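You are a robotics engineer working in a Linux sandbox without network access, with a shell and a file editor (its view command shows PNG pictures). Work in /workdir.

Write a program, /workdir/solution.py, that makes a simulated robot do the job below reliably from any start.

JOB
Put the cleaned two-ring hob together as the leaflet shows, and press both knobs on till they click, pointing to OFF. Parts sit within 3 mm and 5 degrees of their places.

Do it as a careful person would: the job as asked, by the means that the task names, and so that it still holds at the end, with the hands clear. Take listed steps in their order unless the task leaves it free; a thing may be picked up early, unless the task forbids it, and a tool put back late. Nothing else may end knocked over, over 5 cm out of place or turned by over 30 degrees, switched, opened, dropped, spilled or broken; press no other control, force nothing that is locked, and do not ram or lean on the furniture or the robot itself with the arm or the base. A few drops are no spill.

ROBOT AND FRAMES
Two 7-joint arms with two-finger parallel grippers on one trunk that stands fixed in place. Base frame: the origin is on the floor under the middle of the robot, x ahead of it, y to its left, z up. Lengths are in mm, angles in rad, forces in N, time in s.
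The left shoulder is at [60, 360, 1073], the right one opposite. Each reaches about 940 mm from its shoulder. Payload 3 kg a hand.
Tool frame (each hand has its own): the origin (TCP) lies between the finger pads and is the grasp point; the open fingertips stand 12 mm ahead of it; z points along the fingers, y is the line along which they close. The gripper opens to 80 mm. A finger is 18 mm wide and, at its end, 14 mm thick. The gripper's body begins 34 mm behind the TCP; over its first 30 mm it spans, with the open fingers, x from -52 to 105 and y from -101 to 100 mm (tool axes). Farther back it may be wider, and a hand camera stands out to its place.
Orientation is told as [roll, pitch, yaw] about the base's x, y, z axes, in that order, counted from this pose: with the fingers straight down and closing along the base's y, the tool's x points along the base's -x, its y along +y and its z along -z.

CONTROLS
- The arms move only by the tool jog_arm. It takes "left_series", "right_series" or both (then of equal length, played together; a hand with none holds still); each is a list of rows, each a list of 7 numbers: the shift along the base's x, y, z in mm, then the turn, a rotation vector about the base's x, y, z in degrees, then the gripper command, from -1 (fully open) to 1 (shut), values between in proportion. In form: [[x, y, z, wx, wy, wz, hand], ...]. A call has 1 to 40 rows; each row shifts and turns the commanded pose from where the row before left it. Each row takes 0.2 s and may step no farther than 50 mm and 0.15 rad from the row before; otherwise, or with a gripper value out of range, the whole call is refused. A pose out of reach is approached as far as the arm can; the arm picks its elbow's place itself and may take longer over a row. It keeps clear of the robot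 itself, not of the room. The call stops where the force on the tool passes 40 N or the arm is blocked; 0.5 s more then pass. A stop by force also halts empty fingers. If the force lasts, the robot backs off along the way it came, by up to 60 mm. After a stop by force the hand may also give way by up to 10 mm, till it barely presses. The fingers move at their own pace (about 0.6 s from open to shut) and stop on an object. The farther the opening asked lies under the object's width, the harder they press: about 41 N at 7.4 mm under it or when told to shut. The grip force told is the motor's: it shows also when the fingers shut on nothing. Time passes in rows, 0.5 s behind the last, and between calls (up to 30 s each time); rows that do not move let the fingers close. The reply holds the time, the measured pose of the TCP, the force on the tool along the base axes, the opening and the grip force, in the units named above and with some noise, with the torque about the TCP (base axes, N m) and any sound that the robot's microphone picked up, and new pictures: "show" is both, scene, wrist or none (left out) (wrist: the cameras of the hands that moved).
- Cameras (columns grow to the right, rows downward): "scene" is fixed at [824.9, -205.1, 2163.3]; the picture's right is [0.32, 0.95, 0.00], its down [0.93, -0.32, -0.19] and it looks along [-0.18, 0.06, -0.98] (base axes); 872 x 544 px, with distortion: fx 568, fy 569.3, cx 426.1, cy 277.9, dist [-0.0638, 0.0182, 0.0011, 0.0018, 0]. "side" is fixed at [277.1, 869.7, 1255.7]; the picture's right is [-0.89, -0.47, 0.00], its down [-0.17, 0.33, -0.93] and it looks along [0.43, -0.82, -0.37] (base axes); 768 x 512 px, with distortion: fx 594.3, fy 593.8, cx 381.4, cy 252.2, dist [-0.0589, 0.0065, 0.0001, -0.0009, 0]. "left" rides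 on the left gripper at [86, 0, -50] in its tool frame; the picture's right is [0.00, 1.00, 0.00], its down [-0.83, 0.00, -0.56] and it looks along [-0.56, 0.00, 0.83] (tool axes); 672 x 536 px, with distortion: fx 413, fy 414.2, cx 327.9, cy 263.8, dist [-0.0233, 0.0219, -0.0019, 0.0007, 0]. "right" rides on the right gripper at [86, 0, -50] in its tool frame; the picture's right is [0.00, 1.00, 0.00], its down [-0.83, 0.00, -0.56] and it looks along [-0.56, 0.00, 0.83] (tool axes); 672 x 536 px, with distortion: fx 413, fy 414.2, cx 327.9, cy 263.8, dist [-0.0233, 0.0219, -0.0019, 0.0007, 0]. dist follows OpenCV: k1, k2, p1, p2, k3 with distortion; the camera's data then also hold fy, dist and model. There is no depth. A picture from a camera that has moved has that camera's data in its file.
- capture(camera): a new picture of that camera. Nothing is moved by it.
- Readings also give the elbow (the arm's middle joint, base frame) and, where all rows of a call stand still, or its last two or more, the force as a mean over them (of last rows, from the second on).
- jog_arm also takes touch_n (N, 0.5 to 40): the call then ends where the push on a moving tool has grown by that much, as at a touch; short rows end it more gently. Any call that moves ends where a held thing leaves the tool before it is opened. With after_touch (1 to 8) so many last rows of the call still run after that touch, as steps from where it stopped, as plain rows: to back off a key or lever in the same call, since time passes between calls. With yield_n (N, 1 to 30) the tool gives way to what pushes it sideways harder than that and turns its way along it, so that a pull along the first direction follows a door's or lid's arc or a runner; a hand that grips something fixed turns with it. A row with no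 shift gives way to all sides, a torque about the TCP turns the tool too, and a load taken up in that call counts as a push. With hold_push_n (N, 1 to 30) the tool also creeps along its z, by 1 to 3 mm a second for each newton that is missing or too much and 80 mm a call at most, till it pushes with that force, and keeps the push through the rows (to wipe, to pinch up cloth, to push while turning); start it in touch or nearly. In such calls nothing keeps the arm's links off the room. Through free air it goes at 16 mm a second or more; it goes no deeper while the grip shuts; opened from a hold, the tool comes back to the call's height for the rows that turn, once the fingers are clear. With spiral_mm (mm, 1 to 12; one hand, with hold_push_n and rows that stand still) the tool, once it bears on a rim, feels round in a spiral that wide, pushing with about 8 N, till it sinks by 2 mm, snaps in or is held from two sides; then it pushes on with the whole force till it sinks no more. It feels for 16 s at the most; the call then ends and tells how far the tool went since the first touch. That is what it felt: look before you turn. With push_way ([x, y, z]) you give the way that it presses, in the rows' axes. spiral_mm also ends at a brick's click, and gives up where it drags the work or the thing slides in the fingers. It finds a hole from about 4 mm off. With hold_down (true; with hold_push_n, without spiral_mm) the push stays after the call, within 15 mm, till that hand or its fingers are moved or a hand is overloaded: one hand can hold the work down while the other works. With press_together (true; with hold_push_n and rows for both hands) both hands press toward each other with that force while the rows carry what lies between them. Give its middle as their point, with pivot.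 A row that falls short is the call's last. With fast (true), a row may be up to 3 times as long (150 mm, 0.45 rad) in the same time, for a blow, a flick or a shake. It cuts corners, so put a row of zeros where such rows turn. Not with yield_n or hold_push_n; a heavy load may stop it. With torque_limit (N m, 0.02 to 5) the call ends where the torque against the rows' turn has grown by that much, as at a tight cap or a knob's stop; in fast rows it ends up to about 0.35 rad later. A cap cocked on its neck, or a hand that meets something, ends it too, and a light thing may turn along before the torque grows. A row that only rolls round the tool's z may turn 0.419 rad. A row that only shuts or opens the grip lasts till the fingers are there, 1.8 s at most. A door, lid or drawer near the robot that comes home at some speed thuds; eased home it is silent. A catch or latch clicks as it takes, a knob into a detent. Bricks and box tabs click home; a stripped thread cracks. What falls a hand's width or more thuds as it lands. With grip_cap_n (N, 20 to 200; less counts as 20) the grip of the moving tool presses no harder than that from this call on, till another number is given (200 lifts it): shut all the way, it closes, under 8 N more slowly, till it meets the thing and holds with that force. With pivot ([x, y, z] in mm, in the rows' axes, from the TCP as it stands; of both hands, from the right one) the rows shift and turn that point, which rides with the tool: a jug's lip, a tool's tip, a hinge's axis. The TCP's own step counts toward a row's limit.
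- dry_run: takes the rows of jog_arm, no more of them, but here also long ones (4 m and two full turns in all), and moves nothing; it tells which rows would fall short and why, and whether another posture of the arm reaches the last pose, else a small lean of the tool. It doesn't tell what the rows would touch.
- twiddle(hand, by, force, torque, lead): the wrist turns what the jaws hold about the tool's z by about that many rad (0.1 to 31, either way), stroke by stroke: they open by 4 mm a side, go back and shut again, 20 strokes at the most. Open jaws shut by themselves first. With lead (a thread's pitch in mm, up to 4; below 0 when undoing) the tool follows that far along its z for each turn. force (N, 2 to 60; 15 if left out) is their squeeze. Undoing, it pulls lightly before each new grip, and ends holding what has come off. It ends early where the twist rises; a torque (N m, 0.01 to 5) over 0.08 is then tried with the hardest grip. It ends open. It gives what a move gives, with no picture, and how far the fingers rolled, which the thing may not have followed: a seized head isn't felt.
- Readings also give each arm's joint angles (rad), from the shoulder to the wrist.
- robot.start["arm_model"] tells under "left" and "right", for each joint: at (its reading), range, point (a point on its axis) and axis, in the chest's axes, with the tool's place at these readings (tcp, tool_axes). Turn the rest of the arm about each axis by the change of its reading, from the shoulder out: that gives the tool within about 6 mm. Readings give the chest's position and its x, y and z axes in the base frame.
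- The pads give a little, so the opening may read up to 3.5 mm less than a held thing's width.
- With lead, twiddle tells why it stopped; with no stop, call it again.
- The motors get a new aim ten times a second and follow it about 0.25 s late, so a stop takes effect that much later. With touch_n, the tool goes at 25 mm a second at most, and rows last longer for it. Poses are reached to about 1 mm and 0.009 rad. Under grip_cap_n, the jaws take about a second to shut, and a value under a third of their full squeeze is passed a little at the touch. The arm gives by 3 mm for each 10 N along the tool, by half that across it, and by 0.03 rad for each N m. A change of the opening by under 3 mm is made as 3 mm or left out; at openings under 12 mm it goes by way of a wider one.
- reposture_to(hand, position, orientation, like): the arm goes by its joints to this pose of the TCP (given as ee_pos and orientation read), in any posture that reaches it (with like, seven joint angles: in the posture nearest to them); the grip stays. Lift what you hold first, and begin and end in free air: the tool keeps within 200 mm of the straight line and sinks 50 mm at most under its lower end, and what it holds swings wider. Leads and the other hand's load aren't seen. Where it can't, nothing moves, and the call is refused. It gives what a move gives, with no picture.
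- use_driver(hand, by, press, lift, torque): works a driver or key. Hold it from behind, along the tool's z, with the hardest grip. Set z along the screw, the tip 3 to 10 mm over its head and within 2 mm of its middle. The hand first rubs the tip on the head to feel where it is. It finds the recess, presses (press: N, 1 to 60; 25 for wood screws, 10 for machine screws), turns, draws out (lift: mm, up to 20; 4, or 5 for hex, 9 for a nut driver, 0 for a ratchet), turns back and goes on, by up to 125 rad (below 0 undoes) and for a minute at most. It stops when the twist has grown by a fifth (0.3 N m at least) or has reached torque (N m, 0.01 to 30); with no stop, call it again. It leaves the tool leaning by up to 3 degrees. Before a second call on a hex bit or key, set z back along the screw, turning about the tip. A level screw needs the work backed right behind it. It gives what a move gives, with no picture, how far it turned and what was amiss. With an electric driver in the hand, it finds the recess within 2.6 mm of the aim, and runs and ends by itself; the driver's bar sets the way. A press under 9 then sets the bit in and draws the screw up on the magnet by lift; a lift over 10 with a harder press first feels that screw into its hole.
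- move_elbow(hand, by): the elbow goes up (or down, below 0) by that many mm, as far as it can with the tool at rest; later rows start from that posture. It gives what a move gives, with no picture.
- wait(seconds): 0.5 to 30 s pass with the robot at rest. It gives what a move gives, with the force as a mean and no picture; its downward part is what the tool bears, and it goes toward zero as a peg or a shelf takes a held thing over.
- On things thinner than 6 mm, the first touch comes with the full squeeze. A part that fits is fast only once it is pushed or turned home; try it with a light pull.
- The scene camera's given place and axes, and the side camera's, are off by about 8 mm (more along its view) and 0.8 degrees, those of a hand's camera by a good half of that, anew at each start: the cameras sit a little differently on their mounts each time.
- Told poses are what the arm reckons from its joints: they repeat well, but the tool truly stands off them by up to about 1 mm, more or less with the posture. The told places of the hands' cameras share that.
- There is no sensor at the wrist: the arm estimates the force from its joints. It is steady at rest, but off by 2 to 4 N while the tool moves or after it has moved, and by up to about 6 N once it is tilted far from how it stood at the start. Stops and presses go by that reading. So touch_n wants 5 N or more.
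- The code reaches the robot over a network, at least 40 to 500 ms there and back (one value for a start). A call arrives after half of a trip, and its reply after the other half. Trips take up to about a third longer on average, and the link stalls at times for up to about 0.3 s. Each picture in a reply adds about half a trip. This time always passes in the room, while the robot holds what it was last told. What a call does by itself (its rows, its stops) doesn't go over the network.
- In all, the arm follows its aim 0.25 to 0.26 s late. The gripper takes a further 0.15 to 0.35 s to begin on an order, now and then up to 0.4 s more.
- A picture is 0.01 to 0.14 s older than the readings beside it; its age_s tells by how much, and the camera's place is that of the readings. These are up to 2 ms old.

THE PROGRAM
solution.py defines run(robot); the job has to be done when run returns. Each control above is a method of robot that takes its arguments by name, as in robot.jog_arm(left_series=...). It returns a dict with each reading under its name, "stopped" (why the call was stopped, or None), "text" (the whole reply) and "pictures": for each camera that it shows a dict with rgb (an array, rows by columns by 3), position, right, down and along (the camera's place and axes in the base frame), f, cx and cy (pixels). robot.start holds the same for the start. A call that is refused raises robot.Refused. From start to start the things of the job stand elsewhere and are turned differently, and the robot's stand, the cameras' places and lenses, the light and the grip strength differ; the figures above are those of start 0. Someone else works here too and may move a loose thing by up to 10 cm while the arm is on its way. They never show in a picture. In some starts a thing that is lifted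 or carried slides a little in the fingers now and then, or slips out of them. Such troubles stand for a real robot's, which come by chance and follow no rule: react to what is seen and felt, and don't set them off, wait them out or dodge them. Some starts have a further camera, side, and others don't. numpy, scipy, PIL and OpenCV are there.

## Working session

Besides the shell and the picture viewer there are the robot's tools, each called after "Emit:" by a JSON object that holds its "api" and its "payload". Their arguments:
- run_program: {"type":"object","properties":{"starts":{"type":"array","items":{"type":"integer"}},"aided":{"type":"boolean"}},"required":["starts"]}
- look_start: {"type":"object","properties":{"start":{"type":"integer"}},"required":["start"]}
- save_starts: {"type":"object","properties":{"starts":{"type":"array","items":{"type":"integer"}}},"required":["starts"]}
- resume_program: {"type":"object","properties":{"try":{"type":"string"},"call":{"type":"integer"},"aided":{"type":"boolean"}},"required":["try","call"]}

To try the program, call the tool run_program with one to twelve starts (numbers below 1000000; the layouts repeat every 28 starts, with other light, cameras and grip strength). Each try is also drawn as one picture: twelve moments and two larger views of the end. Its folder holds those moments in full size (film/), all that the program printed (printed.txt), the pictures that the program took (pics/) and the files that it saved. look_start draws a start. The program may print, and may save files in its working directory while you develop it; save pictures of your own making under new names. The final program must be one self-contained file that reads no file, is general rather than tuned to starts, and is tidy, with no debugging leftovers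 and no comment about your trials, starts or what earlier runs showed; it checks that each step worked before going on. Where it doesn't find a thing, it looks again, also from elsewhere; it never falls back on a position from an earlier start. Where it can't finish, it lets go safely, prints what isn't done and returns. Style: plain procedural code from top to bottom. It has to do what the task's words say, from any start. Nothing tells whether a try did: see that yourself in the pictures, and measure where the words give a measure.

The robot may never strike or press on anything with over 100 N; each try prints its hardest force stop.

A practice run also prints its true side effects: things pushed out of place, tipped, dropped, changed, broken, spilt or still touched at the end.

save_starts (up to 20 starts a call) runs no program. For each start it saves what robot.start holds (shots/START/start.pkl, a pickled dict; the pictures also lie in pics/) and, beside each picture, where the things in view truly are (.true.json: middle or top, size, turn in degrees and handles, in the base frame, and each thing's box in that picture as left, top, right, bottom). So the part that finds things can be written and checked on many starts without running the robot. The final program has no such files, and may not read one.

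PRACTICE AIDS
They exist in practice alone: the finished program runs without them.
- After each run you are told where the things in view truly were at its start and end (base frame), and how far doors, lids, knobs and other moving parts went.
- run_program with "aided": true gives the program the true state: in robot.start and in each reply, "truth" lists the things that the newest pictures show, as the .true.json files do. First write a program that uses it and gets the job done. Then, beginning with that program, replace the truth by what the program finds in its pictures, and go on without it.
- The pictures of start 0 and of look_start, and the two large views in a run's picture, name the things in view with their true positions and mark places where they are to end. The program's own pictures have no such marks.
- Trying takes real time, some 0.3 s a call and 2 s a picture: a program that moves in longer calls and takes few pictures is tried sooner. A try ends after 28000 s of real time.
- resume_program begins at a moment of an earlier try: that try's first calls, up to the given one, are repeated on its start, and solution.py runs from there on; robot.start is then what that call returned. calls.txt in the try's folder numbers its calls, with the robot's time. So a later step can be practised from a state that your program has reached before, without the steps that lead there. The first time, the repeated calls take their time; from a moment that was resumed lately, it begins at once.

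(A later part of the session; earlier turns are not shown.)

```bash
cd /workdir && wc -l src/*.py dev/*.py && cat src/a_shapes.py src/b_vision.py
```

```text
   223 src/a_shapes.py
   203 src/b_vision.py
   141 src/c_find.py
   299 src/d_plan.py
   494 src/e_act.py
    46 dev/base.py
    12 dev/e1.py
    33 dev/e2.py
    19 dev/e3.py
    28 dev/e4.py
    21 dev/e5.py
    37 dev/e6.py
    48 dev/e7.py
    25 dev/fit_geo_hob.py
    26 dev/fit_geo_parts.py
    57 dev/fit_hob.py
    39 dev/g0.py
    97 dev/g1.py
    47 dev/geo.py
    48 dev/geo2.py
    45 dev/h.py
   124 dev/hook.py
    15 dev/mont.py
    17 dev/mv.py
    14 dev/rep.py
    30 dev/t_hold.py
    21 dev/t_moved.py
    25 dev/t_plan.py
    18 dev/t_rep.py
    14 dev/t_search.py
    13 dev/t_slide.py
    22 dev/t_turn.py
    18 dev/t_why.py
    18 dev/truth.py
    22 dev/x1.py
    16 dev/x2.py
    14 dev/x_common.py
  2389 total
"""Put the two-ring hob together as its leaflet shows.

Each hand finds the hob and calibrates its camera on it and on its own fingers.
The parts are found by matching their edges. Each is looked at before it is
gripped, measured in the hand, lowered until it bears, and checked in its place.
Lengths are in mm and angles in degrees; poses are 4 x 4 matrices. A hand's frame
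lies at its TCP, with the fingers along -z, closing along y, and the camera toward -x.
"""
from types import SimpleNamespace

import cv2
import numpy as np
from numpy.linalg import inv, norm
from scipy.ndimage import maximum_filter1d
from scipy.optimize import linear_sum_assignment
from scipy.spatial.transform import Rotation

X, Y, Z = np.eye(3)
RANDOM = np.random.default_rng(0)


# ---------------------------------------------------------------- poses

def frame(shift=(0, 0, 0), turn=(0, 0, 0)):
    """The pose, or array of poses, with this shift and rotation vector."""
    shift, turn = np.broadcast_arrays(np.asarray(shift, float), np.asarray(turn, float))
    pose = np.zeros(shift.shape[:-1] + (4, 4))
    rotation = Rotation.from_rotvec(np.radians(turn).reshape(-1, 3))
    pose[..., :3, :3] = rotation.as_matrix().reshape(shift.shape + (3,))
    pose[..., :3, 3] = shift
    pose[..., 3, 3] = 1
    return pose


def turned(axis, angles):
    return frame(turn=np.multiply.outer(angles, axis))


def raised(pose, by):
    return frame(by * Z) @ pose


def place_points(pose, points):
    return points @ np.swapaxes(pose[..., :3, :3], -1, -2) + pose[..., None, :3, 3]


def turn_of(pose):
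    return np.degrees(Rotation.from_matrix(pose[:3, :3]).as_rotvec())


def tilt_of(pose):
    return np.degrees(np.arccos(np.clip(pose[..., 2, 2], -1, 1)))


def yaw_of(pose):
    return np.degrees(np.arctan2(pose[..., 1, 0] - pose[..., 0, 1], pose[..., 0, 0] + pose[..., 1, 1]))


def wrap(angle, period=360):
    return (angle + period / 2) % period - period / 2


def grid(*axes):
    return np.stack(np.meshgrid(*axes, indexing="ij"), -1).reshape(-1, len(axes))


# ---------------------------------------------------------------- shapes
# A shape stands on z = 0 and is drawn as it is to sit on the hob, x pointing to the back.

def circle(radius, height, count):
    angle = (np.arange(count) + 0.5) * 2 * np.pi / count
    cos, sin = np.cos(angle), np.sin(angle)
    return np.c_[radius * cos, radius * sin, np.full(count, height), -sin, cos, 0 * angle]


def line(start, end, count):
    start, way = np.array(start, float), np.subtract(end, start)
    along = (np.arange(count)[:, None] + 0.5) / count
    return np.c_[start + along * way, np.tile(way / norm(way), (count, 1))]


def loop(corners, spacing):
    sides = zip(corners, list(corners[1:]) + [corners[0]])
    return np.vstack([line(a, b, int(np.ceil(norm(np.subtract(b, a)) / spacing))) for a, b in sides])


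def move_edges(pose, edges):
    return np.c_[place_points(pose, edges[:, :3]), edges[:, 3:] @ pose[:3, :3].T]


def make_shape(profile, rims, blocks=(), lines=(), paint=(), marks=(), period=0):
    """A turned body (profile: r, z) with blocks (low corner, high corner, angle about z).

    Rims and lines are the edges that a camera sees. Paint lists spots of a known colour all
    round it, marks those that turn with it; a spot just under the surface does not count at a
    glancing angle. The shape looks the same after a turn by period (0: any).
    """
    section = np.zeros((400, 400), np.uint8)
    cv2.fillPoly(section, [np.round(np.array(profile) * 4).astype(np.int32)], 1)
    section = cv2.erode(section, np.ones((3, 3), np.uint8)) > 0
    section[-1] = section[:, -1] = section[0] = False
    outline = loop([(r, 0, z) for r, z in profile], 1.5)
    cloud = [circle(r, z, int(4 * r) + 4)[:, :3] for r, z in outline[:, [0, 2]]]
    for low, high, angle in blocks:
        axes = [np.linspace(a, b, int((b - a) / 2) + 2) for a, b in zip(low, high)]
        cloud.append(place_points(turned(Z, angle), grid(*axes)))
    cloud = np.vstack(cloud)
    rims = np.vstack([circle(r, z, int(np.clip(1.6 * r, 20, 90))) for r, z in rims])
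    lines = np.vstack([np.zeros((0, 6)), *lines])
    return {"section": section, "blocks": blocks, "cloud": cloud, "period": period,
            "round": (rims, dict(paint)), "turning": (lines, dict(marks)),
            "all": (np.vstack([rims, lines]), {**dict(paint), **dict(marks)}),
            "radius": max(r for r, _ in profile), "middle": frame(cloud[:, 2].max() / 2 * Z)}


def spots(radius, height, count=12):
    return circle(radius, height, count)[:, :3]


def pan_shape(r):
    hole = 0.49 * r + 0.6
    rims = [(r - 6.9, 0), (r + 0.8, 17.2), (r - 2.1, 17.4), (r - 10.2, 2.4), (hole, 1)]
    return make_shape([(hole, 0)] + rims, rims, paint={"metal": spots(r - 20, 2.4)})


def head_shape(r):
    stem, dot = r / 3 - 0.6, r / 3 - 1.9
    profile = [(0, 0), (stem, 0), (stem, 12), (r - 4, 12), (r, 17.5), (r, 26), (r - 4.2, 26),
               (r - 4.9, 18.2), (0, 18.2)]
    blocks, lines = [], []
    for a, b in ((3.55, 6.45), (-6.45, -3.55)):
        blocks.append(((-r - 10, a, 13), (-r + 2, b, 21), 0))
        for y in (a, b):
            lines += [line((-r - 10, y, 21), (-r - 1, y, 21), 6), line((-r - 10, y, 13), (-r - 10, y, 21), 4),
                      line((-r - 10, y, 13), (-r - 1, y, 13), 3)]
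        lines.append(line((-r - 10, a, 13), (-r - 10, b, 13), 2))
    rims = [(r - 0.1, 25.9), (r - 4.2, 25.9), (r - 4.9, 18.2), (dot, 18.3), (r - 0.3, 17.5), (r - 4, 12), (stem, 0)]
    paint = {"black": spots(dot / 2, 18.2, 4), "metal": spots(r - 2.4, 26)}
    return make_shape(profile, rims, blocks, lines, paint, period=360)


def ring_shape(r):
    rims = [(r + 0.2, 8.3), (r + 0.3, 18.4), (r - 9.65, 18.4), (r - 10.5, 0), (r - 5.4, 1)]
    brass = np.vstack([spots(r - 5, 17.7, 17), spots(r - 0.5, 10.5, 23), spots(r - 8, 1.1, 17)])
    return make_shape([(r - 5.4, 8.3)] + rims, rims, paint={"brass": brass})


def cap_shape(r):
    profile = [(0, 0), (r - 12, 0), (r - 12, 6), (r, 6), (r, 11.8), (0, 14)]
    top = np.vstack([spots(0.25 * r, 12.9, 6), spots(0.7 * r, 11.9)])
    return make_shape(profile, [(r + 0.1, 11.8), (r, 5.8), (r - 12.5, 0)], paint={"black": top, "plain": top})


def support_shape(r, lugs):
    tip = 0.66 * r - 19.5
    blocks, lines = [], []
    for angle in (45, 135, 225, 315):
        turn = turned(Z, angle)
        blocks += [((r - 5, -2.5, 18), (r + 1, 2.5, 54), angle), ((tip, -2.5, 54), (r + 1, 2.5, 66), angle)]
        if lugs:
            blocks.append(((65.5, -2.5, 66), (r + 1, 2.5, 76), angle))
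        for y in (-2.5, 2.5):
            lines += [move_edges(turn, edge) for edge in (
                line((tip, y, 66), (64 if lugs else r, y, 66), 6), line((tip, y, 54), (r - 6, y, 54), 6),
                line((r + 1, y, 22), (r + 1, y, 64), 4), line((r - 5, y, 22), (r - 5, y, 52), 3))]
    profile = [(r - 2.9, 0.4), (r, 0.4), (r + 0.1, 19.7), (r - 2.9, 19.9)]
    return make_shape(profile, profile, blocks, lines, {"black": spots(r - 1.5, 20, 14)}, period=90)


def wok_shape():
    profile = [(60.3, 0), (63.4, 1.2), (63.5, 22.3), (60.2, 23.3)]
    return make_shape(profile, profile)


def knob_shape():
    lines = [loop([(1.7, -1.65, 28.7), (14.4, -1.65, 28.7), (14.4, 1.65, 28.7), (1.7, 1.65, 28.7)], 1.3),
             loop([(-15.3, -5.5, 27.5), (15.3, -5.5, 27.5), (15.3, 5.5, 27.5), (-15.3, 5.5, 27.5)], 4)]
    marks = {"grey": line((4, 0, 28.7), (12, 0, 28.7), 4)[:, :3]}
    rims = [(18.8, 0), (16.7, 12.4)]
    blocks = [((-15.6, -5.8, 12), (15.6, 5.8, 27.7), 0), ((1.7, -1.65, 27), (14.4, 1.65, 28.7), 0)]
    return make_shape([(0, 0)] + rims + [(0, 12.4)], rims, blocks, lines, {"black": spots(17.2, 6, 16)}, marks, 360)


def base_shape(r):
    bore = r / 3 - 1
    rims = [(r, 2.7), (r - 2.25, 6), (bore + 3.1, 17.4), (bore, 17.4)]
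    profile = [(0, 0), (r, 0)] + rims[:2] + [(bore + 3.1, 6)] + rims[2:] + [(bore, 6), (0, 6)]
    igniter = ((2.7 - r, -2.3, 5), (7.3 - r, 2.3, 32), 0)
    return make_shape(profile, rims, [igniter])


def spindle_shape():
    return make_shape([(0, 0), (10.8, 0), (10.8, 2), (3.3, 2), (3.3, 14), (0, 14)], [(10.8, 2)])


def finger_shape(gap):
    """The edges and colours of both fingers, in the hand's frame."""
    edges, black, grey = [], [], []
    for side in (1, -1):
        def at(x, out, z):
            return x, side * (gap / 2 + out), z
        edges += [line(at(-6.7, 1.5, -11.4), at(-6.7, 8, -11.4), 6), line(at(-8.9, 9.35, -9), at(-8.9, 9.35, 5), 8),
                  line(at(9, 1, 5.2), at(9, 7, 5.2), 6), line(at(-8.5, 7.95, 5.8), at(8.5, 7.95, 5.8), 8)]
        black += [at(-8.9, 7, z) for z in (-6, -2, 2)]
        grey += [at(-8.9, 11, z) for z in (-6, -2, 2)]
    return {"all": (np.vstack(edges), {"black": np.array(black), "grey": np.array(grey)})}


SHAPES = {
    "large drip pan": pan_shape(81), "small drip pan": pan_shape(69),
    "large burner head": head_shape(30), "small burner head": head_shape(24),
    "large flame ring": ring_shape(29.6), "small flame ring": ring_shape(23.6),
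    "large burner cap": cap_shape(29.8), "small burner cap": cap_shape(23.8),
    "large pan support": support_shape(87, True), "small pan support": support_shape(75, False),
    "wok ring": wok_shape(), "left knob": knob_shape(), "right knob": knob_shape(),
}

# The hob's frame lies on its top, in line with the burners and midway between its sides.
LARGE, SMALL = np.array([0, 130, 0]), np.array([0, -135, 0])
SPINDLES = {"left": np.array([-127.9, 39.1, 0]), "right": np.array([-127.9, -39.1, 0])}
FIXTURES = [(base_shape(40), frame(LARGE)), (base_shape(34), frame(SMALL))] + [
    (spindle_shape(), frame(spot)) for spot in SPINDLES.values()]
COUNTER, WALL, SHELF = -78, 221, (-535, 518)  # the counter's z, the wall's x, the y and z of the wall shelf's edge


# ---------------------------------------------------------------- seeing

DIRECTIONS = 12
RAY_STEPS = np.r_[np.arange(1, 10, 0.8), np.arange(10, 110, 2)][:, None]


def make_view(picture, tool, mount, gap):
    """A picture without distortion, with its edges and colours worked out."""
    lens = np.array([[picture["f"], 0, picture["cx"]], [0, picture["fy"], picture["cy"]], [0, 0, 1]])
    height, width = picture["rgb"].shape[:2]
    maps = cv2.initUndistortRectifyMap(lens, np.array(picture["dist"], float), None, lens,
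                                       (width, height), cv2.CV_32FC1)
    rgb = cv2.remap(picture["rgb"].astype(np.float32), *maps, cv2.INTER_CUBIC, borderMode=cv2.BORDER_REPLICATE)
    rgb = np.sqrt(np.maximum(cv2.GaussianBlur(rgb, (0, 0), 0.8), 0) / 255 + 0.004)
    light = rgb.mean(2)
    rgb *= 0.75 / rgb[light >= np.percentile(light, 90)].mean(0)
    red, green, blue = cv2.split(cv2.GaussianBlur(rgb, (0, 0), 1.1))
    light, redness, yellowness = rgb.mean(2), red - green, green - blue
    layers = np.dstack([light, 2 * redness, yellowness])

    dx, dy = cv2.Sobel(layers, -1, 1, 0) / 8, cv2.Sobel(layers, -1, 0, 1) / 8
    even, odd = (dx * dx - dy * dy).sum(2), 2 * (dx * dy).sum(2)
    strength, angle = np.sqrt(np.hypot(even, odd)), np.arctan2(odd, even) / 2
    grain = max(np.median(strength), 0.0012)
    slopes = [(np.minimum(strength / grain, 300) * 100 * f(angle)).astype(np.int16) for f in (np.cos, np.sin)]
    edges = cv2.Canny(*slopes, 220, 400, L2gradient=True) > 0
    distance = np.stack([
        cv2.distanceTransform((~edges | (abs(wrap(np.degrees(angle) - 90 - way, 180)) > 19)).astype(np.uint8),
                              cv2.DIST_L2, 3) for way in np.arange(DIRECTIONS) * 180 / DIRECTIONS])

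    def above(value, level, softness):
        return np.clip(0.5 + (value - level) / softness, 0, 1)
    brass = above(yellowness / light, 0.2, 0.15)
    neutral = (1 - brass) * (1 - above(redness / light, 0.09, 0.08))
    paint = {"brass": brass, "black": neutral * (1 - above(light, 0.5, 0.2)),
             "grey": neutral * above(light, 0.42, 0.15), "metal": neutral * above(light, 0.34, 0.15),
             "plain": 1 - above(cv2.blur(strength, (5, 5)), 0.008 + grain, 0.012)}
    view = {"focal": np.diag(lens)[:2], "centre": lens[:2, 2], "layers": layers, "grain": grain,
            "distance": distance, "paint": paint, "tool": tool, "gap": gap, "eye": inv(tool @ mount)}
    view["clear"] = np.pad(np.ones((height - 8, width - 8), np.uint8), 4)
    return view


def hide_fingers(view):
    """Leave out the parts of a view that the fingers cover."""
    for side in (1, -1):
        for section in ([(0, -12.3), (12, -12.3), (0, 6), (16, 6)], [(7, 5), (16, 5), (16, 30), (28, 30)]):
            corners = [(x, side * (view["gap"] / 2 + out), z) for x in (-9.5, 9.5) for out, z in section]
            pixels = project(view, place_points(view["eye"] @ view["tool"], np.array(corners)))
            cv2.fillConvexPoly(view["clear"], cv2.convexHull(np.round(pixels).astype(np.int32)), 0)
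    return view


def hide_edges(view, shape, pose):
    """Leave out the edges of a known thing, so that they are not taken for those of another."""
    edges = move_edges(view["eye"] @ pose, in_sight(shape, view["eye"] @ pose)[0])
    edges = edges[edges[:, 2] > 30]
    ends = np.stack([project(view, edges[:, :3] + way * edges[:, 3:]) for way in (-3, 3)], 1)
    cv2.polylines(view["clear"], list(np.round(ends).astype(np.int32)), False, 0, 4)


def project(view, points):
    return points[..., :2] / np.maximum(points[..., 2:], 1) * view["focal"] + view["centre"]


def pixel_index(view, points):
    height, width = view["clear"].shape
    pixels = np.rint(project(view, points))
    return pixels[..., 1].clip(0, height - 1).astype(int), pixels[..., 0].clip(0, width - 1).astype(int)


def unhidden(shape, seen_as, points):
    """Which of a shape's points its own body leaves in sight; seen_as is its pose in the camera."""
    if "section" not in shape:
        return np.ones(len(points), bool)
    rays = inv(seen_as)[:3, 3] - points
    trail = points[:, None] + RAY_STEPS * (rays / norm(rays, axis=1, keepdims=True))[:, None]
    cell = np.rint(4 * np.stack([trail[..., 2], np.hypot(trail[..., 0], trail[..., 1])])).clip(0, 399)
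    inside = shape["section"][tuple(cell.astype(int))]
    for low, high, angle in shape["blocks"]:
        local = trail @ turned(Z, angle)[:3, :3]
        inside |= ((local > np.add(low, 0.3)) & (local < np.subtract(high, 0.3))).all(-1)
    return ~inside.any(1)


def in_sight(shape, seen_as, features="all"):
    """The edges and the coloured spots of a shape that show at this pose in the camera."""
    edges, paint = shape[features]
    return (edges[unhidden(shape, seen_as, edges[:, :3])],
            {colour: points[unhidden(shape, seen_as, points)] for colour, points in paint.items()})


def likeness(view, edges, paint, seen_as, slack):
    """How well edges and coloured spots agree with the picture at each of these poses in the camera (0 to 1)."""
    points = place_points(seen_as, edges[:, :3])
    ways = edges[:, 3:] @ np.swapaxes(seen_as[..., :3, :3], -1, -2)
    flat = ways[..., :2] * points[..., 2:] - points[..., :2] * ways[..., 2:]
    direction = np.rint(np.arctan2(flat[..., 1], flat[..., 0]) * DIRECTIONS / np.pi).astype(int) % DIRECTIONS
    row, column = pixel_index(view, points)
    slack = np.maximum(slack, 0.4 * view["focal"][0] / np.maximum(points[..., 2], 40))
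    match = 1 / (1 + (view["distance"][direction, row, column] / slack) ** 2)
    clear = view["clear"][row, column]
    count = clear.sum(-1)
    score = (match * clear).sum(-1) / (count + 0.25 * (len(edges) - count) + 1e-9)
    for colour, points in paint.items():
        index = pixel_index(view, place_points(seen_as, points))
        clear = view["clear"][index]
        score *= 0.4 + 0.6 * ((view["paint"][colour][index] * clear).sum(-1) + 0.5) / (clear.sum(-1) + 0.5)
    return score


def quality(view, shape, pose):
    seen_as = view["eye"] @ pose
    return float(likeness(view, *in_sight(shape, seen_as), seen_as, 1.8))


def nearest_edges(view, pixels, normals, reach):
    """The distance along each normal to the most likely edge, and that edge's weight."""
    offsets = np.arange(-reach - 1, reach + 1.1, 0.5)
    strip = 0
    for aside in (-1.5, 0, 1.5):
        where = (pixels + aside * normals[:, ::-1] * (1, -1))[:, None] + normals[:, None] * offsets[:, None]
        strip = strip + cv2.remap(view["layers"], where.astype(np.float32), None, cv2.INTER_CUBIC,
                                  borderMode=cv2.BORDER_REPLICATE) / 3
    slope = norm(strip[:, 2:] - strip[:, :-2], axis=2)
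    before, here, after, offsets = slope[:, :-2], slope[:, 1:-1], slope[:, 2:], offsets[2:-2]
    merit = np.sqrt(here) * np.exp(-1.4 * (offsets / reach) ** 2) * (here >= np.maximum(before, after))
    best = np.arange(len(pixels)), merit.argmax(1)
    fine = 0.25 * (before - after)[best] / ((before - 2 * here + after)[best] - 1e-9)
    weight = np.clip((here[best] - 1.5 * view["grain"]) / 0.02, 0, 1) * (merit[best] > 0)
    return offsets[best[1]] + fine.clip(-0.25, 0.25), weight


def refine(sightings, poses_for, unknowns, reaches):
    """Fit unknowns, each expected within -1 to 1, so that the shapes' edges fall on those seen.

    sightings lists (view, shape); poses_for(unknowns) gives each one's pose in its camera.
    """
    for reach in reaches:
        found = []
        for (view, shape), seen_as in zip(sightings, poses_for(unknowns)):
            edges, _ = in_sight(shape, seen_as)
            edges = edges[view["clear"][pixel_index(view, place_points(seen_as, edges[:, :3]))] > 0]
            pixels = project(view, place_points(seen_as, edges[:, :3]))
            ways = project(view, place_points(seen_as, edges[:, :3] + 0.1 * edges[:, 3:])) - pixels
            normals = ways[:, ::-1] * (1, -1) / (norm(ways, axis=1, keepdims=True) + 1e-9)
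            offset, weight = nearest_edges(view, pixels, normals, reach) if len(edges) else np.zeros((2, 0))
            found.append((view, edges[:, :3], pixels + normals * offset[:, None], normals, weight))

        def misses(values):
            return np.concatenate([((project(view, place_points(seen_as, points)) - target) * normals).sum(1)
                                   for (view, points, target, normals, _), seen_as in zip(found, poses_for(values))])
        weight = np.concatenate([item[4] for item in found])
        miss = misses(unknowns)
        slopes = np.stack([(misses(unknowns + step) - miss) / 0.01 for step in 0.01 * np.eye(len(unknowns))], 1)
        change = np.zeros(len(unknowns))
        for _ in range(4):
            trust = slopes.T * weight / (1 + ((miss + slopes @ change) / max(0.6, reach / 4)) ** 2)
            change = -np.linalg.solve(trust @ slopes + np.eye(len(unknowns)), trust @ miss + unknowns)
        unknowns = unknowns + change
    return unknowns


def fit(view, shape, guess, spread, pivot=None, tries=500):
    """The quality and pose of the best match near a guess.

    spread tells how far the guess may be off: shifts and turns in the frame pivot.
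    """
    pivot = frame((guess @ shape["middle"])[:3, 3]) if pivot is None else pivot
    spread, rest = np.array(spread, float), inv(pivot) @ guess

    def pose_for(values):
        return pivot @ frame(values[..., :3] * spread[:3], values[..., 3:] * spread[3:]) @ rest
    blur = spread[:3].max() * view["focal"][0] / norm((view["eye"] @ guess)[:3, 3])
    best = np.zeros((1, 6))
    for scale in (1, 0.55, 0.3, 0.16, 0.08):
        edges, paint = in_sight(shape, view["eye"] @ pose_for(best[0]))
        values = np.vstack([best, best[RANDOM.integers(len(best), size=tries)]
                            + scale * RANDOM.normal(size=(tries, 6))])
        score = likeness(view, edges, paint, view["eye"] @ pose_for(values), max(1.5, 0.3 * scale * blur))
        best = values[np.argsort(0.004 * (values ** 2).sum(1) - score)[:int(4 + 24 * scale)]]
    values = refine([(view, shape)], lambda v: [view["eye"] @ pose_for(v)], best[0], (3.5, 2.5, 2))
    return quality(view, shape, pose_for(values)), pose_for(values)


def scan(view, shape, guesses, count):
    """The best few matches of a shape's round edges; each guess stands for a square of 48 mm."""
    steps = np.arange(-22.5, 24, 3)
    shifts = frame(grid(steps, steps, [0]))
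    middles = (view["eye"] @ guesses @ shape["middle"])[:, :3, 3]
    in_picture = (abs(project(view, middles) - view["centre"]) < view["centre"] + 30).all(1)
    matches, best = [], []
    for guess, depth in zip(guesses[in_picture], middles[in_picture, 2]):
        rims, paint = in_sight(shape, view["eye"] @ guess, "round")
        score = likeness(view, rims[::1 + len(rims) // 70], paint, view["eye"] @ shifts @ guess,
                         max(3, 1.6 * view["focal"][0] / depth))
        matches.append((score.max(), shifts[score.argmax()] @ guess))
    for score, pose in sorted(matches, key=lambda match: -match[0]):
        if len(best) < count and all(norm((pose - other)[:3, 2:] * (25, 1)) > 12 for _, other in best):
            best.append((score, pose))
    return best
```

```bash
cd /workdir && cat src/c_find.py
```

```text
def find_mount(view, mount):
    """The hand camera's pose in the tool's frame, corrected by where it sees the fingers."""
    fingers, tool = finger_shape(view["gap"]), view["tool"]
    guesses = [tool @ frame(shift) for shift in grid(*[(-5, 5)] * 3)]
    _, seen = max((fit(view, fingers, guess, (3, 3, 3, 0.01, 0.01, 0.01), tool, 300) for guess in guesses),
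                  key=lambda match: match[0])
    return inv(seen) @ tool @ mount


def hob_quality(view, hob):
    return np.mean([quality(view, shape, hob @ pose) for shape, pose in FIXTURES])


def find_hob(view):
    """The quality and pose of the hob, from its two burner bases."""
    guesses = frame(grid(np.arange(480, 950, 48), np.arange(-600, 600, 48), [900]))
    large, small = ([fit(view, shape, pose, (4, 4, 20, 0.01, 0.01, 0.01), tries=200)[1][:3, 3]
                     for _, pose in scan(view, shape, guesses, 4)] for shape, _ in FIXTURES[:2])
    eye, span, best = inv(view["eye"])[:3, 3], norm(LARGE - SMALL), (0, None)
    for a in large:
        for b in small:
            a, b = ((spot - eye) / (eye - spot)[2] for spot in (a, b))
            depth = span / max(norm(a - b), 1e-6)
            if abs(eye[2] - depth - 900) > 60:
                continue
            hob = frame(eye + a * depth, Z * np.degrees(np.arctan2(b[0] - a[0], a[1] - b[1]))) @ frame(-LARGE)

            def hob_for(values, hob=hob):
                return hob @ frame(5 * values[:3], 2 * values[3] * Z)
            values = refine([(view, shape) for shape, _ in FIXTURES],
                            lambda v: [view["eye"] @ hob_for(v) @ pose for _, pose in FIXTURES], np.zeros(4), (8, 5, 3))
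            best = max(best, (hob_quality(view, hob_for(values)), hob_for(values)), key=lambda match: match[0])
    return best


def calibrate(views, finger_views, mount, hob):
    """The camera's mount and the hob's pose that explain close views of the hob and the fingers."""
    def unpack(values):
        return mount @ frame(3 * values[:3], 0.5 * values[3:6]), hob @ frame(5 * values[6:9], values[9] * Z)

    def poses_for(values):
        camera, place = unpack(values)
        return ([inv(view["tool"] @ camera) @ place @ pose for view in views for _, pose in FIXTURES]
                + [inv(camera)] * len(finger_views))
    sightings = ([(view, shape) for view in views for shape, _ in FIXTURES]
                 + [(view, finger_shape(view["gap"])) for view in finger_views])
    return unpack(refine(sightings, poses_for, np.zeros(10), (8, 8, 6, 4, 3, 2, 2)))


def floor_at(hob, spots):
    """The height of the hob's top, the counter or the room's floor under these spots."""
    x, y, _ = place_points(inv(hob), spots).T
    top = np.where((abs(x + 28) < 135) & (abs(y) < 260), 0, COUNTER + 1.5)
    return np.where((x > -215) & (y < 640), hob[2, 3] + top, 0)


def laid_down(shape, poses, hob):
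    """The poses, raised or lowered until the shape rests on the hob's top or the counter."""
    poses = poses.copy()
    poses[:, 2, 3] = floor_at(hob, poses[:, :3, 3]) - (poses[:, 2, :3] @ shape["cloud"][::7].T).min(1)
    return poses


def tipped(shape, spots, tilts):
    """Poses of a shape with its middle on these spots, tipped toward all sides by each of the tilts."""
    turns = np.vstack([turned(Z, np.linspace(0, 360, 1 + int(15 * np.sin(np.radians(tilt))), endpoint=False))
                       @ turned(X, tilt) for tilt in tilts])
    return (frame(spots)[:, None] @ turns @ inv(shape["middle"])).reshape(-1, 4, 4)


def likely_tilts(shape):
    """How a part may lie, from the likeliest tilts to those that only a small part can have."""
    return [(0,), (18, 36)] + [(180,), (56, 77, 98, 120, 141, 162)] * (shape["radius"] < 40)


def turn_evidence(view, shape, pose, shifts=np.eye(4)):
    """How much speaks for (above 0) or against the way in which a shape is turned about its axis."""
    lines, marks = in_sight(shape, view["eye"] @ pose, "turning")
    score = likeness(view, lines, marks, view["eye"] @ shifts @ pose, 1.8).max()
    return (score - 0.35) * len(lines) / max(len(shape["turning"][0]), 1)


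def best_match(view, shape, matches):
    return max(matches, key=lambda match: match[0] + 0.5 * turn_evidence(view, shape, match[1]))


def fit_turned(view, shape, guess, spread):
    """Like fit, for a shape of which it is not known how it is turned about its axis."""
    spin = spread[3] if 45 < tilt_of(guess) < 135 else 0.01
    score, pose = fit(view, dict(shape, all=shape["round"]), guess, (*spread[:5], spin), tries=200)
    if not shape["period"]:
        return score, pose
    steps, turns = (-1, 0, 1), np.arange(0, shape["period"], 4)
    shifts = frame(grid(steps, steps, [0]))
    evidence = np.array([turn_evidence(view, shape, pose @ turn, shifts) for turn in turned(Z, turns)])
    peaks = np.flatnonzero(evidence == maximum_filter1d(evidence, 7, mode="wrap"))
    likely = turns[peaks[np.argsort(-evidence[peaks])[:3]]]
    return best_match(view, shape, [fit(view, shape, pose @ turn, (1, 1, 1, 3, 3, 3), tries=150)
                                    for turn in turned(Z, likely)])


def search(view, shape, guesses, count, height_doubt):
    """The best few matches for a shape that lies about as in one of the guesses."""
    lean = 300 / (shape["radius"] + 30)
    matches = [fit_turned(view, shape, pose, (2.5, 2.5, height_doubt, lean, lean, 5))
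               for _, pose in scan(view, shape, guesses, count)]
    return sorted(matches, key=lambda match: -match[0])


def fit_lying(view, shape, guess):
    """The quality and pose of a part that is thought to lie at guess."""
    tip = 150 / (shape["radius"] + 30)
    matches = [fit(view, shape, guess, (3, 3, 1.5, tip, tip, 6 if shape["period"] else 0.01))]
    if shape["period"] == 360:
        matches.append(fit_turned(view, shape, matches[0][1], (1.5, 1.5, 1.5, 3, 3, 6)))
    if shape["radius"] < 40:
        upside_down = matches[0][1] @ shape["middle"] @ turned(X, 180) @ inv(shape["middle"])
        matches.append(fit_turned(view, shape, upside_down, (2, 2, 4, 3, 3, 6)))
    if max(score for score, _ in matches) < 0.62:
        middles = (guess @ shape["middle"])[:3, 3] + np.outer((0, 8), Z)
        matches += search(view, shape, tipped(shape, middles, sum(likely_tilts(shape), ())), 8, 4)
    return best_match(view, shape, matches)


def fit_held(view, shape, holds, spin):
    """The quality and pose of a part in the hand, which is likely to sit as in one of holds still."""
    tool, size, matches = view["tool"], 30 / (shape["radius"] + 30), []
    edges, paint = shape["all"]
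    pixels = project(view, place_points(view["eye"] @ tool @ inv(holds[0]), edges[:, :3]))
    shape = dict(shape, all=(edges[(abs(pixels - view["centre"]) < view["centre"]).all(1)], paint))
    near, far = (1.5, 0.7, 2, 4 * size, 6 * size, spin), (4, 2, 4, 6, 8, 2 * spin)
    for slide, pitch, spread in ((0, 0, near), (4, 0, near), (4, 0, far), (4, 20, far), (4, -20, far)):
        if spread is far and max(matches, key=lambda match: match[0])[0] > 0.5:
            break
        for hold in holds:
            score, pose = fit(view, shape, tool @ frame(-slide * Z, pitch * Y) @ inv(hold), spread, tool)
            change = inv(tool) @ pose @ hold
            matches.append((score - 0.01 * norm(change[:3, 3]) - 0.01 * norm(turn_of(change)), pose))
    return max(matches, key=lambda match: match[0])
```

```bash
cd /workdir && cat src/d_plan.py
```

```text
# ---------------------------------------------------------------- planning

SIDE = {"left": 1, "right": -1}
MAP_CORNER, MAP_CELLS, CELL = np.array([300, -1300]), (400, 1200), 2
PITCHES = (0, 8, -8, 15, -15, 21, -21, 27, -27, 33, -33)
ROLLS = {0: 0, 7: 3, -7: 3, 14: 7, -14: 7}
REGRIP, STEEPEST = 6, 34


def make_grips(poses, width, rolls, use="seat", cost=0):
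    """Ways to hold a part: the hand's poses in the part's frame, with the pads flat on it.

    At the pick the hand may come rolled by one of rolls; closing then turns the part to the pads.
    The use of a grip is to seat the part, to set it down on a better spot, or to hand it over.
    """
    poses = poses.reshape(-1, 4, 4)
    return {"poses": poses, "width": width, "opening": min(80, width + 22), "rolls": rolls, "use": use,
            "cost": cost + 0.15 * abs(np.degrees(np.arcsin(poses[:, 2, 0])))}


def grips_across(width, tips, yaws, pitches=PITCHES, base=np.eye(4), **options):
    """Grips over the origin of base, with the fingertips ending at the height tips above it."""
    pitches = np.array(pitches)
    leaning = frame(tips * Z, np.outer(pitches, Y)) @ frame(12 * Z - np.outer(5 * np.tan(np.radians(pitches)), X))
    return make_grips(base @ turned(Z, np.array(yaws))[:, None] @ leaning, width, ROLLS, **options)


def grips_when_fallen(width, low, high, yaws):
    """Grips on a round wall from low to high, for a part that lies on its side or upside down."""
    steep = frame((low + high) / 2 * Z, np.outer((45, -45, 57, -57, 69, -69, 81, -81), Y)) @ frame(6 * Z)
    return [make_grips(turned(Z, np.array(yaws))[:, None] @ steep, width, ROLLS, "set down", 5),
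            grips_across(width, 1, yaws, base=frame(high * Z, 180 * X), use="hand over")]


def grips_on_wall(width, radius, height, slope, rolls):
    """Grips on a wall that leans outward by slope, for the camera on either side."""
    return [make_grips(turned(Z, np.arange(0, 360, 15))[:, None] @ frame((0, side * radius, height), -side * slope * X)
                       @ turned(Y, np.array(PITCHES[:7])), width, {side * roll: cost for roll, cost in rolls.items()})
            for side in (1, -1)]


def grips_on_arms(radius):
    return [make_grips(turned(Z, np.arange(45, 360, 90))[:, None] @ frame((-radius, 0, 63), yaw * Z)
                       @ turned(Y, np.array(PITCHES[:5])), 5, {0: 0, 7: 4, -7: 4}, cost=yaw / 60) for yaw in (0, 180)]


def make_steps():
    """The leaflet's steps in order: each part's seat on the hob, its way in, and its grips."""
    all_round, fork_in_view = np.arange(0, 360, 15), np.arange(-40, 41, 10)
    steps = {}

    def add(name, seat, way_in, grips):
        steps[name] = {"seat": frame(seat), "way in": way_in, "grips": grips}
    burners = (("large", LARGE, 30, 81), ("small", SMALL, 24, 69))
    for size, axis, _, pan in burners:
        add(f"{size} drip pan", axis, 33, grips_on_wall(2, pan + 0.2, 18.5, 25, {0: 0, 6: 0.5, 12: 1, 18: 3, 25: 6}))
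    for size, axis, r, _ in burners:
        add(f"{size} burner head", axis + 6 * Z, 14, [
            grips_across(2 * r, 13, fork_in_view), grips_across(2 * r, 13, fork_in_view + 180, use="set down", cost=1),
            grips_across(2 * r, 13, (-50, 50, -130, 130), use="set down", cost=3),
            grips_across(2 * r + 10, 12, (-90, 90), base=frame(-5 * X), use="set down", cost=4),
            *grips_when_fallen(2 * r, 17.5, 26, (-45, 45, -135, 135))])
    for size, axis, r, _ in burners:
        add(f"{size} flame ring", axis + 24 * Z, 9, [
            grips_across(2 * r - 1, 8.7, all_round), *grips_when_fallen(2 * r - 1, 8.3, 18.4, all_round)])
    for size, axis, r, _ in burners:
        add(f"{size} burner cap", axis + 37 * Z, 7, [
            grips_across(2 * r, 6.2, all_round), *grips_when_fallen(2 * r, 6, 12.5, all_round)])
    for size, axis, r, _ in burners:
        add(f"{size} pan support", axis, 20, grips_on_arms(r + 17))
    add("wok ring", LARGE + 66 * Z, 11, grips_on_wall(3, 61.8, 19, 0, ROLLS))
    for side, spindle in SPINDLES.items():
        add(f"{side} knob", spindle + 2 * Z, 13, [
            grips_across(12, 14, [0, 180], [0]), grips_across(12, 16, [0, 180], use="set down"),
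            grips_across(35, 6.5, all_round, use="set down", cost=2), *grips_when_fallen(36, 0, 11, all_round)])
    return steps


STEPS = make_steps()


def things(job, hand, without=None):
    """The shapes and poses of all that is known to stand on the hob and the counter."""
    return ([(shape, job.hobs[hand] @ pose) for shape, pose in FIXTURES]
            + [(SHAPES[name], pose) for name, pose in job.poses.items() if name != without])


def height_maps(job, without=None):
    """The height of all that stands around, widened by a little and by more."""
    hob = job.hobs["right"]
    cells = grid(*(MAP_CORNER[i] + CELL * np.arange(MAP_CELLS[i]) for i in (0, 1)), [0])
    x, y, _ = place_points(inv(hob), cells).T
    heights = np.where((abs(x + 28) < 137) & (abs(y) < 262), 0, COUNTER + 1.5)
    heights[(x > 40) & (abs(y + 270) < 15)] = -20
    heights[y < -915] = 1000
    leaflet = (x > 112) & (abs(y) < 220)
    heights[leaflet] = 50 + 3.5 * (x[leaflet] - 112)
    heights = (heights + hob[2, 3]).reshape(MAP_CELLS).astype(np.float32)
    for shape, pose in things(job, "right", without):
        points = place_points(pose, shape["cloud"])
        np.maximum.at(heights, map_index(points), points[:, 2])
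    return [np.where(x.reshape(MAP_CELLS) > WALL - margin, 2000,
                     cv2.dilate(heights, cv2.getStructuringElement(cv2.MORPH_ELLIPSE, (size, size))))
            for size, margin in ((3, 1), (9, 2), (17, 8))]


def map_index(points):
    return tuple(np.rint((points[..., i] - MAP_CORNER[i]) / CELL).clip(0, MAP_CELLS[i] - 1).astype(int) for i in (0, 1))


def clearance(poses, points, heights):
    points = place_points(poses, points)
    return (points[..., 2] - heights[map_index(points)]).min(-1)


def finger_points(gap):
    section = ((0, -12), (5, -12), (10, -12), (14, -5), (0, -3), (16, 5), (21, 18), (27, 30))
    return np.array([(x, side * (gap / 2 + out), z) for side in (1, -1) for x in (-8, -3, 3, 8) for out, z in section])


BODY = np.vstack([grid((-18, -6, 6, 18), np.linspace(-99, 99, 15), [34]), grid((-28, 28), (-102, 0, 102), (60, 110)),
                  grid((-92, -80), (-13, 0, 13), [47]), grid((-111, -65, -45), (-13, 13), [68]),
                  grid((30, 41, 52), (-18, -6, 6, 18), [43]), grid([52], (-18, 18), [81]),
                  spots(48, 110, 8), spots(60, 240, 8)])


def bearing(hand, poses):
    """The direction from the shoulder to each pose."""
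    return np.degrees(np.arctan2(poses[..., 1, 3] - 360 * SIDE[hand], poses[..., 0, 3] - 60))


def wrist_turn(hand, poses):
    """How far the last joint is from the middle of its range."""
    return wrap(yaw_of(poses) - bearing(hand, poses) + 45 * SIDE[hand])


def stretch(hand, poses):
    """The distance from the shoulder to the wrist; the arm is straight at 719."""
    up = poses[..., :3, 2]
    to_flange = poses[..., :3, 3] + 207 * up - (60, 360 * SIDE[hand], 1073)
    along = (to_flange * up).sum(-1)
    return np.hypot(along, norm(to_flange - along[..., None] * up, axis=-1) - 88)


def pose_cost(hand, poses, gap, maps, leeway=1):
    """How awkward each pose is for the hand; infinite where it is out of reach or in the way of something."""
    reach, twist = stretch(hand, poses), abs(wrist_turn(hand, poses))
    cost = np.full(reach.shape, np.inf)
    open_to = (reach < 715) & (twist < 150) & (tilt_of(poses) < 42)
    poses, reach, twist = poses[open_to], reach[open_to], twist[open_to]
    fingers = [clearance(poses, finger_points(gap), heights) for heights in maps[:2]]
    body = [clearance(poses, BODY, heights) for heights in maps[1:]]
    cost[open_to] = (np.where((fingers[0] > -leeway) & (body[0] > 4 - leeway), 0, np.inf)
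                     + 2 * (-1 - fingers[0]).clip(0) + 2 * (3 - body[0]).clip(0) + 0.05 * (430 - reach).clip(0)
                     + 0.2 * (3 - fingers[1]).clip(0, 15) + 0.2 * (12 - body[1]).clip(0, 20)
                     + 0.15 * (reach - 695).clip(0) + 0.1 * (twist - 120).clip(0) + 0.06 * tilt_of(poses)
                     + 0.004 * abs(wrap(yaw_of(poses))))
    return cost


def seats(job, hand, name):
    """The poses in which a part is in its place, as this hand knows the hob."""
    return job.hobs[hand] @ STEPS[name]["seat"] @ turned(Z, np.arange(0, 360, SHAPES[name]["period"] or 15))


def seating_cost(job, hand, name, grips, holds, maps, leeway=1):
    """The cost of each hold (the hand's pose in the part's frame) at each of the part's seats."""
    cost = pose_cost(hand, seats(job, hand, name) @ holds[:, None], release_gap(grips), maps, leeway)
    return cost if grips["use"] == "seat" else cost + np.inf


def release_gap(grips):
    return float(np.clip(grips["width"] + 11, 13, 80))


def resting_spots(job, name, maps):
    """Free spots to set a part down on, each with the cost of seating it from there."""
    shape, hob = SHAPES[name], job.hobs["right"]
    room = shape["radius"] + 14
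    spots_ = laid_down(shape, hob @ frame(grid(np.arange(-135, 140, 27), np.arange(-600, 500, 30), [0])), hob)
    around = place_points(spots_, np.vstack([spots(room * part, 0, 24) for part in (0.25, 0.5, 0.75, 1)]))
    heights = maps[1][map_index(around)]
    spots_ = spots_[(abs(heights - spots_[:, 2:3, 3]).max(1) < 1.5) & (place_points(inv(hob), around)[..., 0].min(1) > -185)]
    spots_ = spots_[np.argsort(norm(spots_[:, :3, 3] - (hob @ frame((-100, 0, 60)))[:3, 3], axis=1))[:60]]
    spots_ = (spots_[:, None] @ turned(Z, np.arange(0, 360, 30))).reshape(-1, 4, 4)
    onward = np.full(len(spots_), np.inf)
    for hand in SIDE:
        for grips in (grips for grips in STEPS[name]["grips"] if grips["use"] == "seat"):
            level = grips["poses"][grips["cost"] == grips["cost"].min()][::2]
            seating = seating_cost(job, hand, name, grips, level, maps).min(1)
            picking = pose_cost(hand, spots_[:, None] @ level, grips["opening"], maps)
            onward = np.minimum(onward, (picking + seating).min(1))
    return spots_, np.minimum(onward, 50) + 0.01 * abs(yaw_of(spots_)) + 0.01 * (hob[2, 3] - spots_[:, 2, 3])


def resting_cost(job, hand, name, grips, hold, resting, maps, leeway=1):
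    """Poses to let go of a part in, as upright as the hand can hold it, and the cost of each."""
    goals, onward = resting
    if tilt_of(hold) > STEEPEST:
        axis = np.cross(hold[:3, 2], Z)
        goals = laid_down(SHAPES[name], goals @ turned(axis / norm(axis), tilt_of(hold) - STEEPEST), job.hobs["right"])
    return goals, pose_cost(hand, goals @ hold, release_gap(grips), maps, leeway) + onward


def plan_pick(job, name, loyalty):
    """The best way to take a part from where it lies: the hand, its pose, the grips and the hold.

    Loyalty is the cost of turning the hand away from how it stands.
    """
    with_part, without_part = height_maps(job), height_maps(job, name)
    options = []
    for hand in SIDE:
        for grips in STEPS[name]["grips"]:
            rolls = frame(-4 * Z) @ turned(X, np.array(list(grips["rolls"]))) @ frame(4 * Z)
            picks = job.poses[name] @ grips["poses"][:, None] @ rolls
            cost = pose_cost(hand, picks, grips["opening"], with_part) + list(grips["rolls"].values())
            cost += loyalty * (norm(picks[..., :3, :3] - job.aims[hand][:3, :3], axis=(-1, -2)) > 0.15)
            for failed in job.failed_picks:
                cost += 8 * (norm((picks - failed)[..., :3, :] * (40, 40, 40, 1), axis=(-1, -2)) < 25)
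            for index in np.flatnonzero(np.isfinite(cost.min(1))):
                options.append((cost[index].min() + grips["cost"][index], hand, picks[index, cost[index].argmin()],
                                grips, grips["poses"][index]))
    best, resting = (np.inf, None), None
    for cost, hand, pick, grips, hold in sorted(options, key=lambda option: option[0]):
        if cost > best[0]:
            break
        onward = seating_cost(job, hand, name, grips, hold[None], without_part).min()
        if grips["use"] == "hand over":
            onward = 3 * REGRIP
        elif onward > REGRIP and cost + REGRIP < best[0]:
            resting = resting or resting_spots(job, name, without_part)
            _, by_way_of = resting_cost(job, hand, name, grips, hold, resting, without_part)
            onward = min(onward, REGRIP + by_way_of.min(initial=np.inf))
        if cost + onward < best[0]:
            best = cost + onward, (hand, pick, grips, hold)
    return best[1]


def plan_put(job, to_seat):
    """Where the held part is to go: its pose there, and whether that is its seat."""
    hand, name, grips, hold = job.held
    maps = height_maps(job, name)
    goals, cost = seats(job, hand, name), seating_cost(job, hand, name, grips, hold[None], maps, 7)[0]
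    to_seat = to_seat and np.isfinite(cost.min())
    if not to_seat:
        goals, cost = resting_cost(job, hand, name, grips, hold, resting_spots(job, name, maps), maps, 7)
    cost = cost + 0.5 * (norm((goals @ hold)[:, :3, :3] - job.aims[hand][:3, :3], axis=(-1, -2)) > 0.15)
    return (goals[cost.argmin()] if np.isfinite(cost.min(initial=np.inf)) else job.taken_from), to_seat


def between(hand, start, end, step, bends=(0, 0)):
    """Poses from start to end in small steps, with the wrist turning within its range."""
    ends = np.array([start, end])
    yaws = wrist_turn(hand, ends) + bearing(hand, ends) - 45 * SIDE[hand]
    leans = [turn_of(pose @ turned(Z, -yaw)) for pose, yaw in zip(ends, yaws)]
    count = max(np.hypot(norm((end - start)[:3, 3]), 3 * abs(bends[0]) + 6 * abs(bends[1])) / step,
                np.hypot(yaws[1] - yaws[0], norm(leans[1] - leans[0])) / 7)
    part = np.linspace(0, 1, int(count) + 2)[:, None]
    aside = bends[0] * np.sin(np.pi * part) + bends[1] * np.sin(2 * np.pi * part)
    return (frame(start[:3, 3] + part * (end - start)[:3, 3] + aside * X, leans[0] + part * (leans[1] - leans[0]))
            @ turned(Z, yaws[0] + part[:, 0] * (yaws[1] - yaws[0])))


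def plan_route(job, hand, target, gap):
    """Poses that lead to target clear of everything; a load is kept low and away from edges."""
    hob, points, routes = job.hobs["right"], np.vstack([finger_points(gap), BODY]), []
    if job.held and job.held[0] == hand:
        _, name, _, hold = job.held
        points = np.vstack([points, place_points(inv(hold), SHAPES[name]["cloud"][::23])])
        heights, load, bends = height_maps(job, name)[2], inv(hold), grid(np.arange(-150, 151, 25), (0, -30, 30, -60, 60))
    else:
        heights, load, bends = np.maximum(height_maps(job)[1], hob[2, 3]), None, grid((0, -30, -60, -100, -150), [0])
    for bend in bends:
        route = between(hand, job.aims[hand], target, 12, bend)
        room = clearance(route, points, heights)
        needed = route[:, 2, 3] + ((14 - room).clip(0) if load is None else 14 - room)
        route[:, 2, 3] = maximum_filter1d(needed, 7, mode="nearest")
        fall = route[:, 2, 3] - hob[2, 3]
        if load is not None:
            middles = (route @ load)[:, :3, 3]
            fall = middles[:, 2] - np.min([floor_at(hob, middles + aside) for aside in spots(30, 0, 4)], axis=0)
        steps = norm(np.diff(np.vstack([job.aims[hand][:3, 3], route[:, :3, 3], target[:3, 3]]), axis=0), axis=1)
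        routes.append(((steps * (30 + np.r_[fall, fall[-1]])).sum() / 1000 + 5 * (stretch(hand, route).max() - 712).clip(0), route))
    return min(routes, key=lambda option: option[0])[1]


def guesses_in_view(job, shape, tilts):
    """Poses in which a part may lie anywhere: on the counter, on the hob, or on what stands there."""
    hob = job.hobs["right"]
    squares = grid(np.arange(-185, 230, 48), np.arange(-900, 640, 48), [0])
    squares = place_points(hob, squares[(squares[:, 0] < 110) | (abs(squares[:, 1]) > 240)])
    guesses = laid_down(shape, tipped(shape, squares, tilts), hob)
    if not job.poses:
        return guesses
    heights = height_maps(job)[0]
    lifts = -clearance(guesses, shape["cloud"][::37], np.where(heights < hob[2, 3] + 80, heights, 0))
    return np.vstack([raised(guesses[lifts > lift - 6], lift) for lift in range(12, 90, 12)] + [guesses])
```

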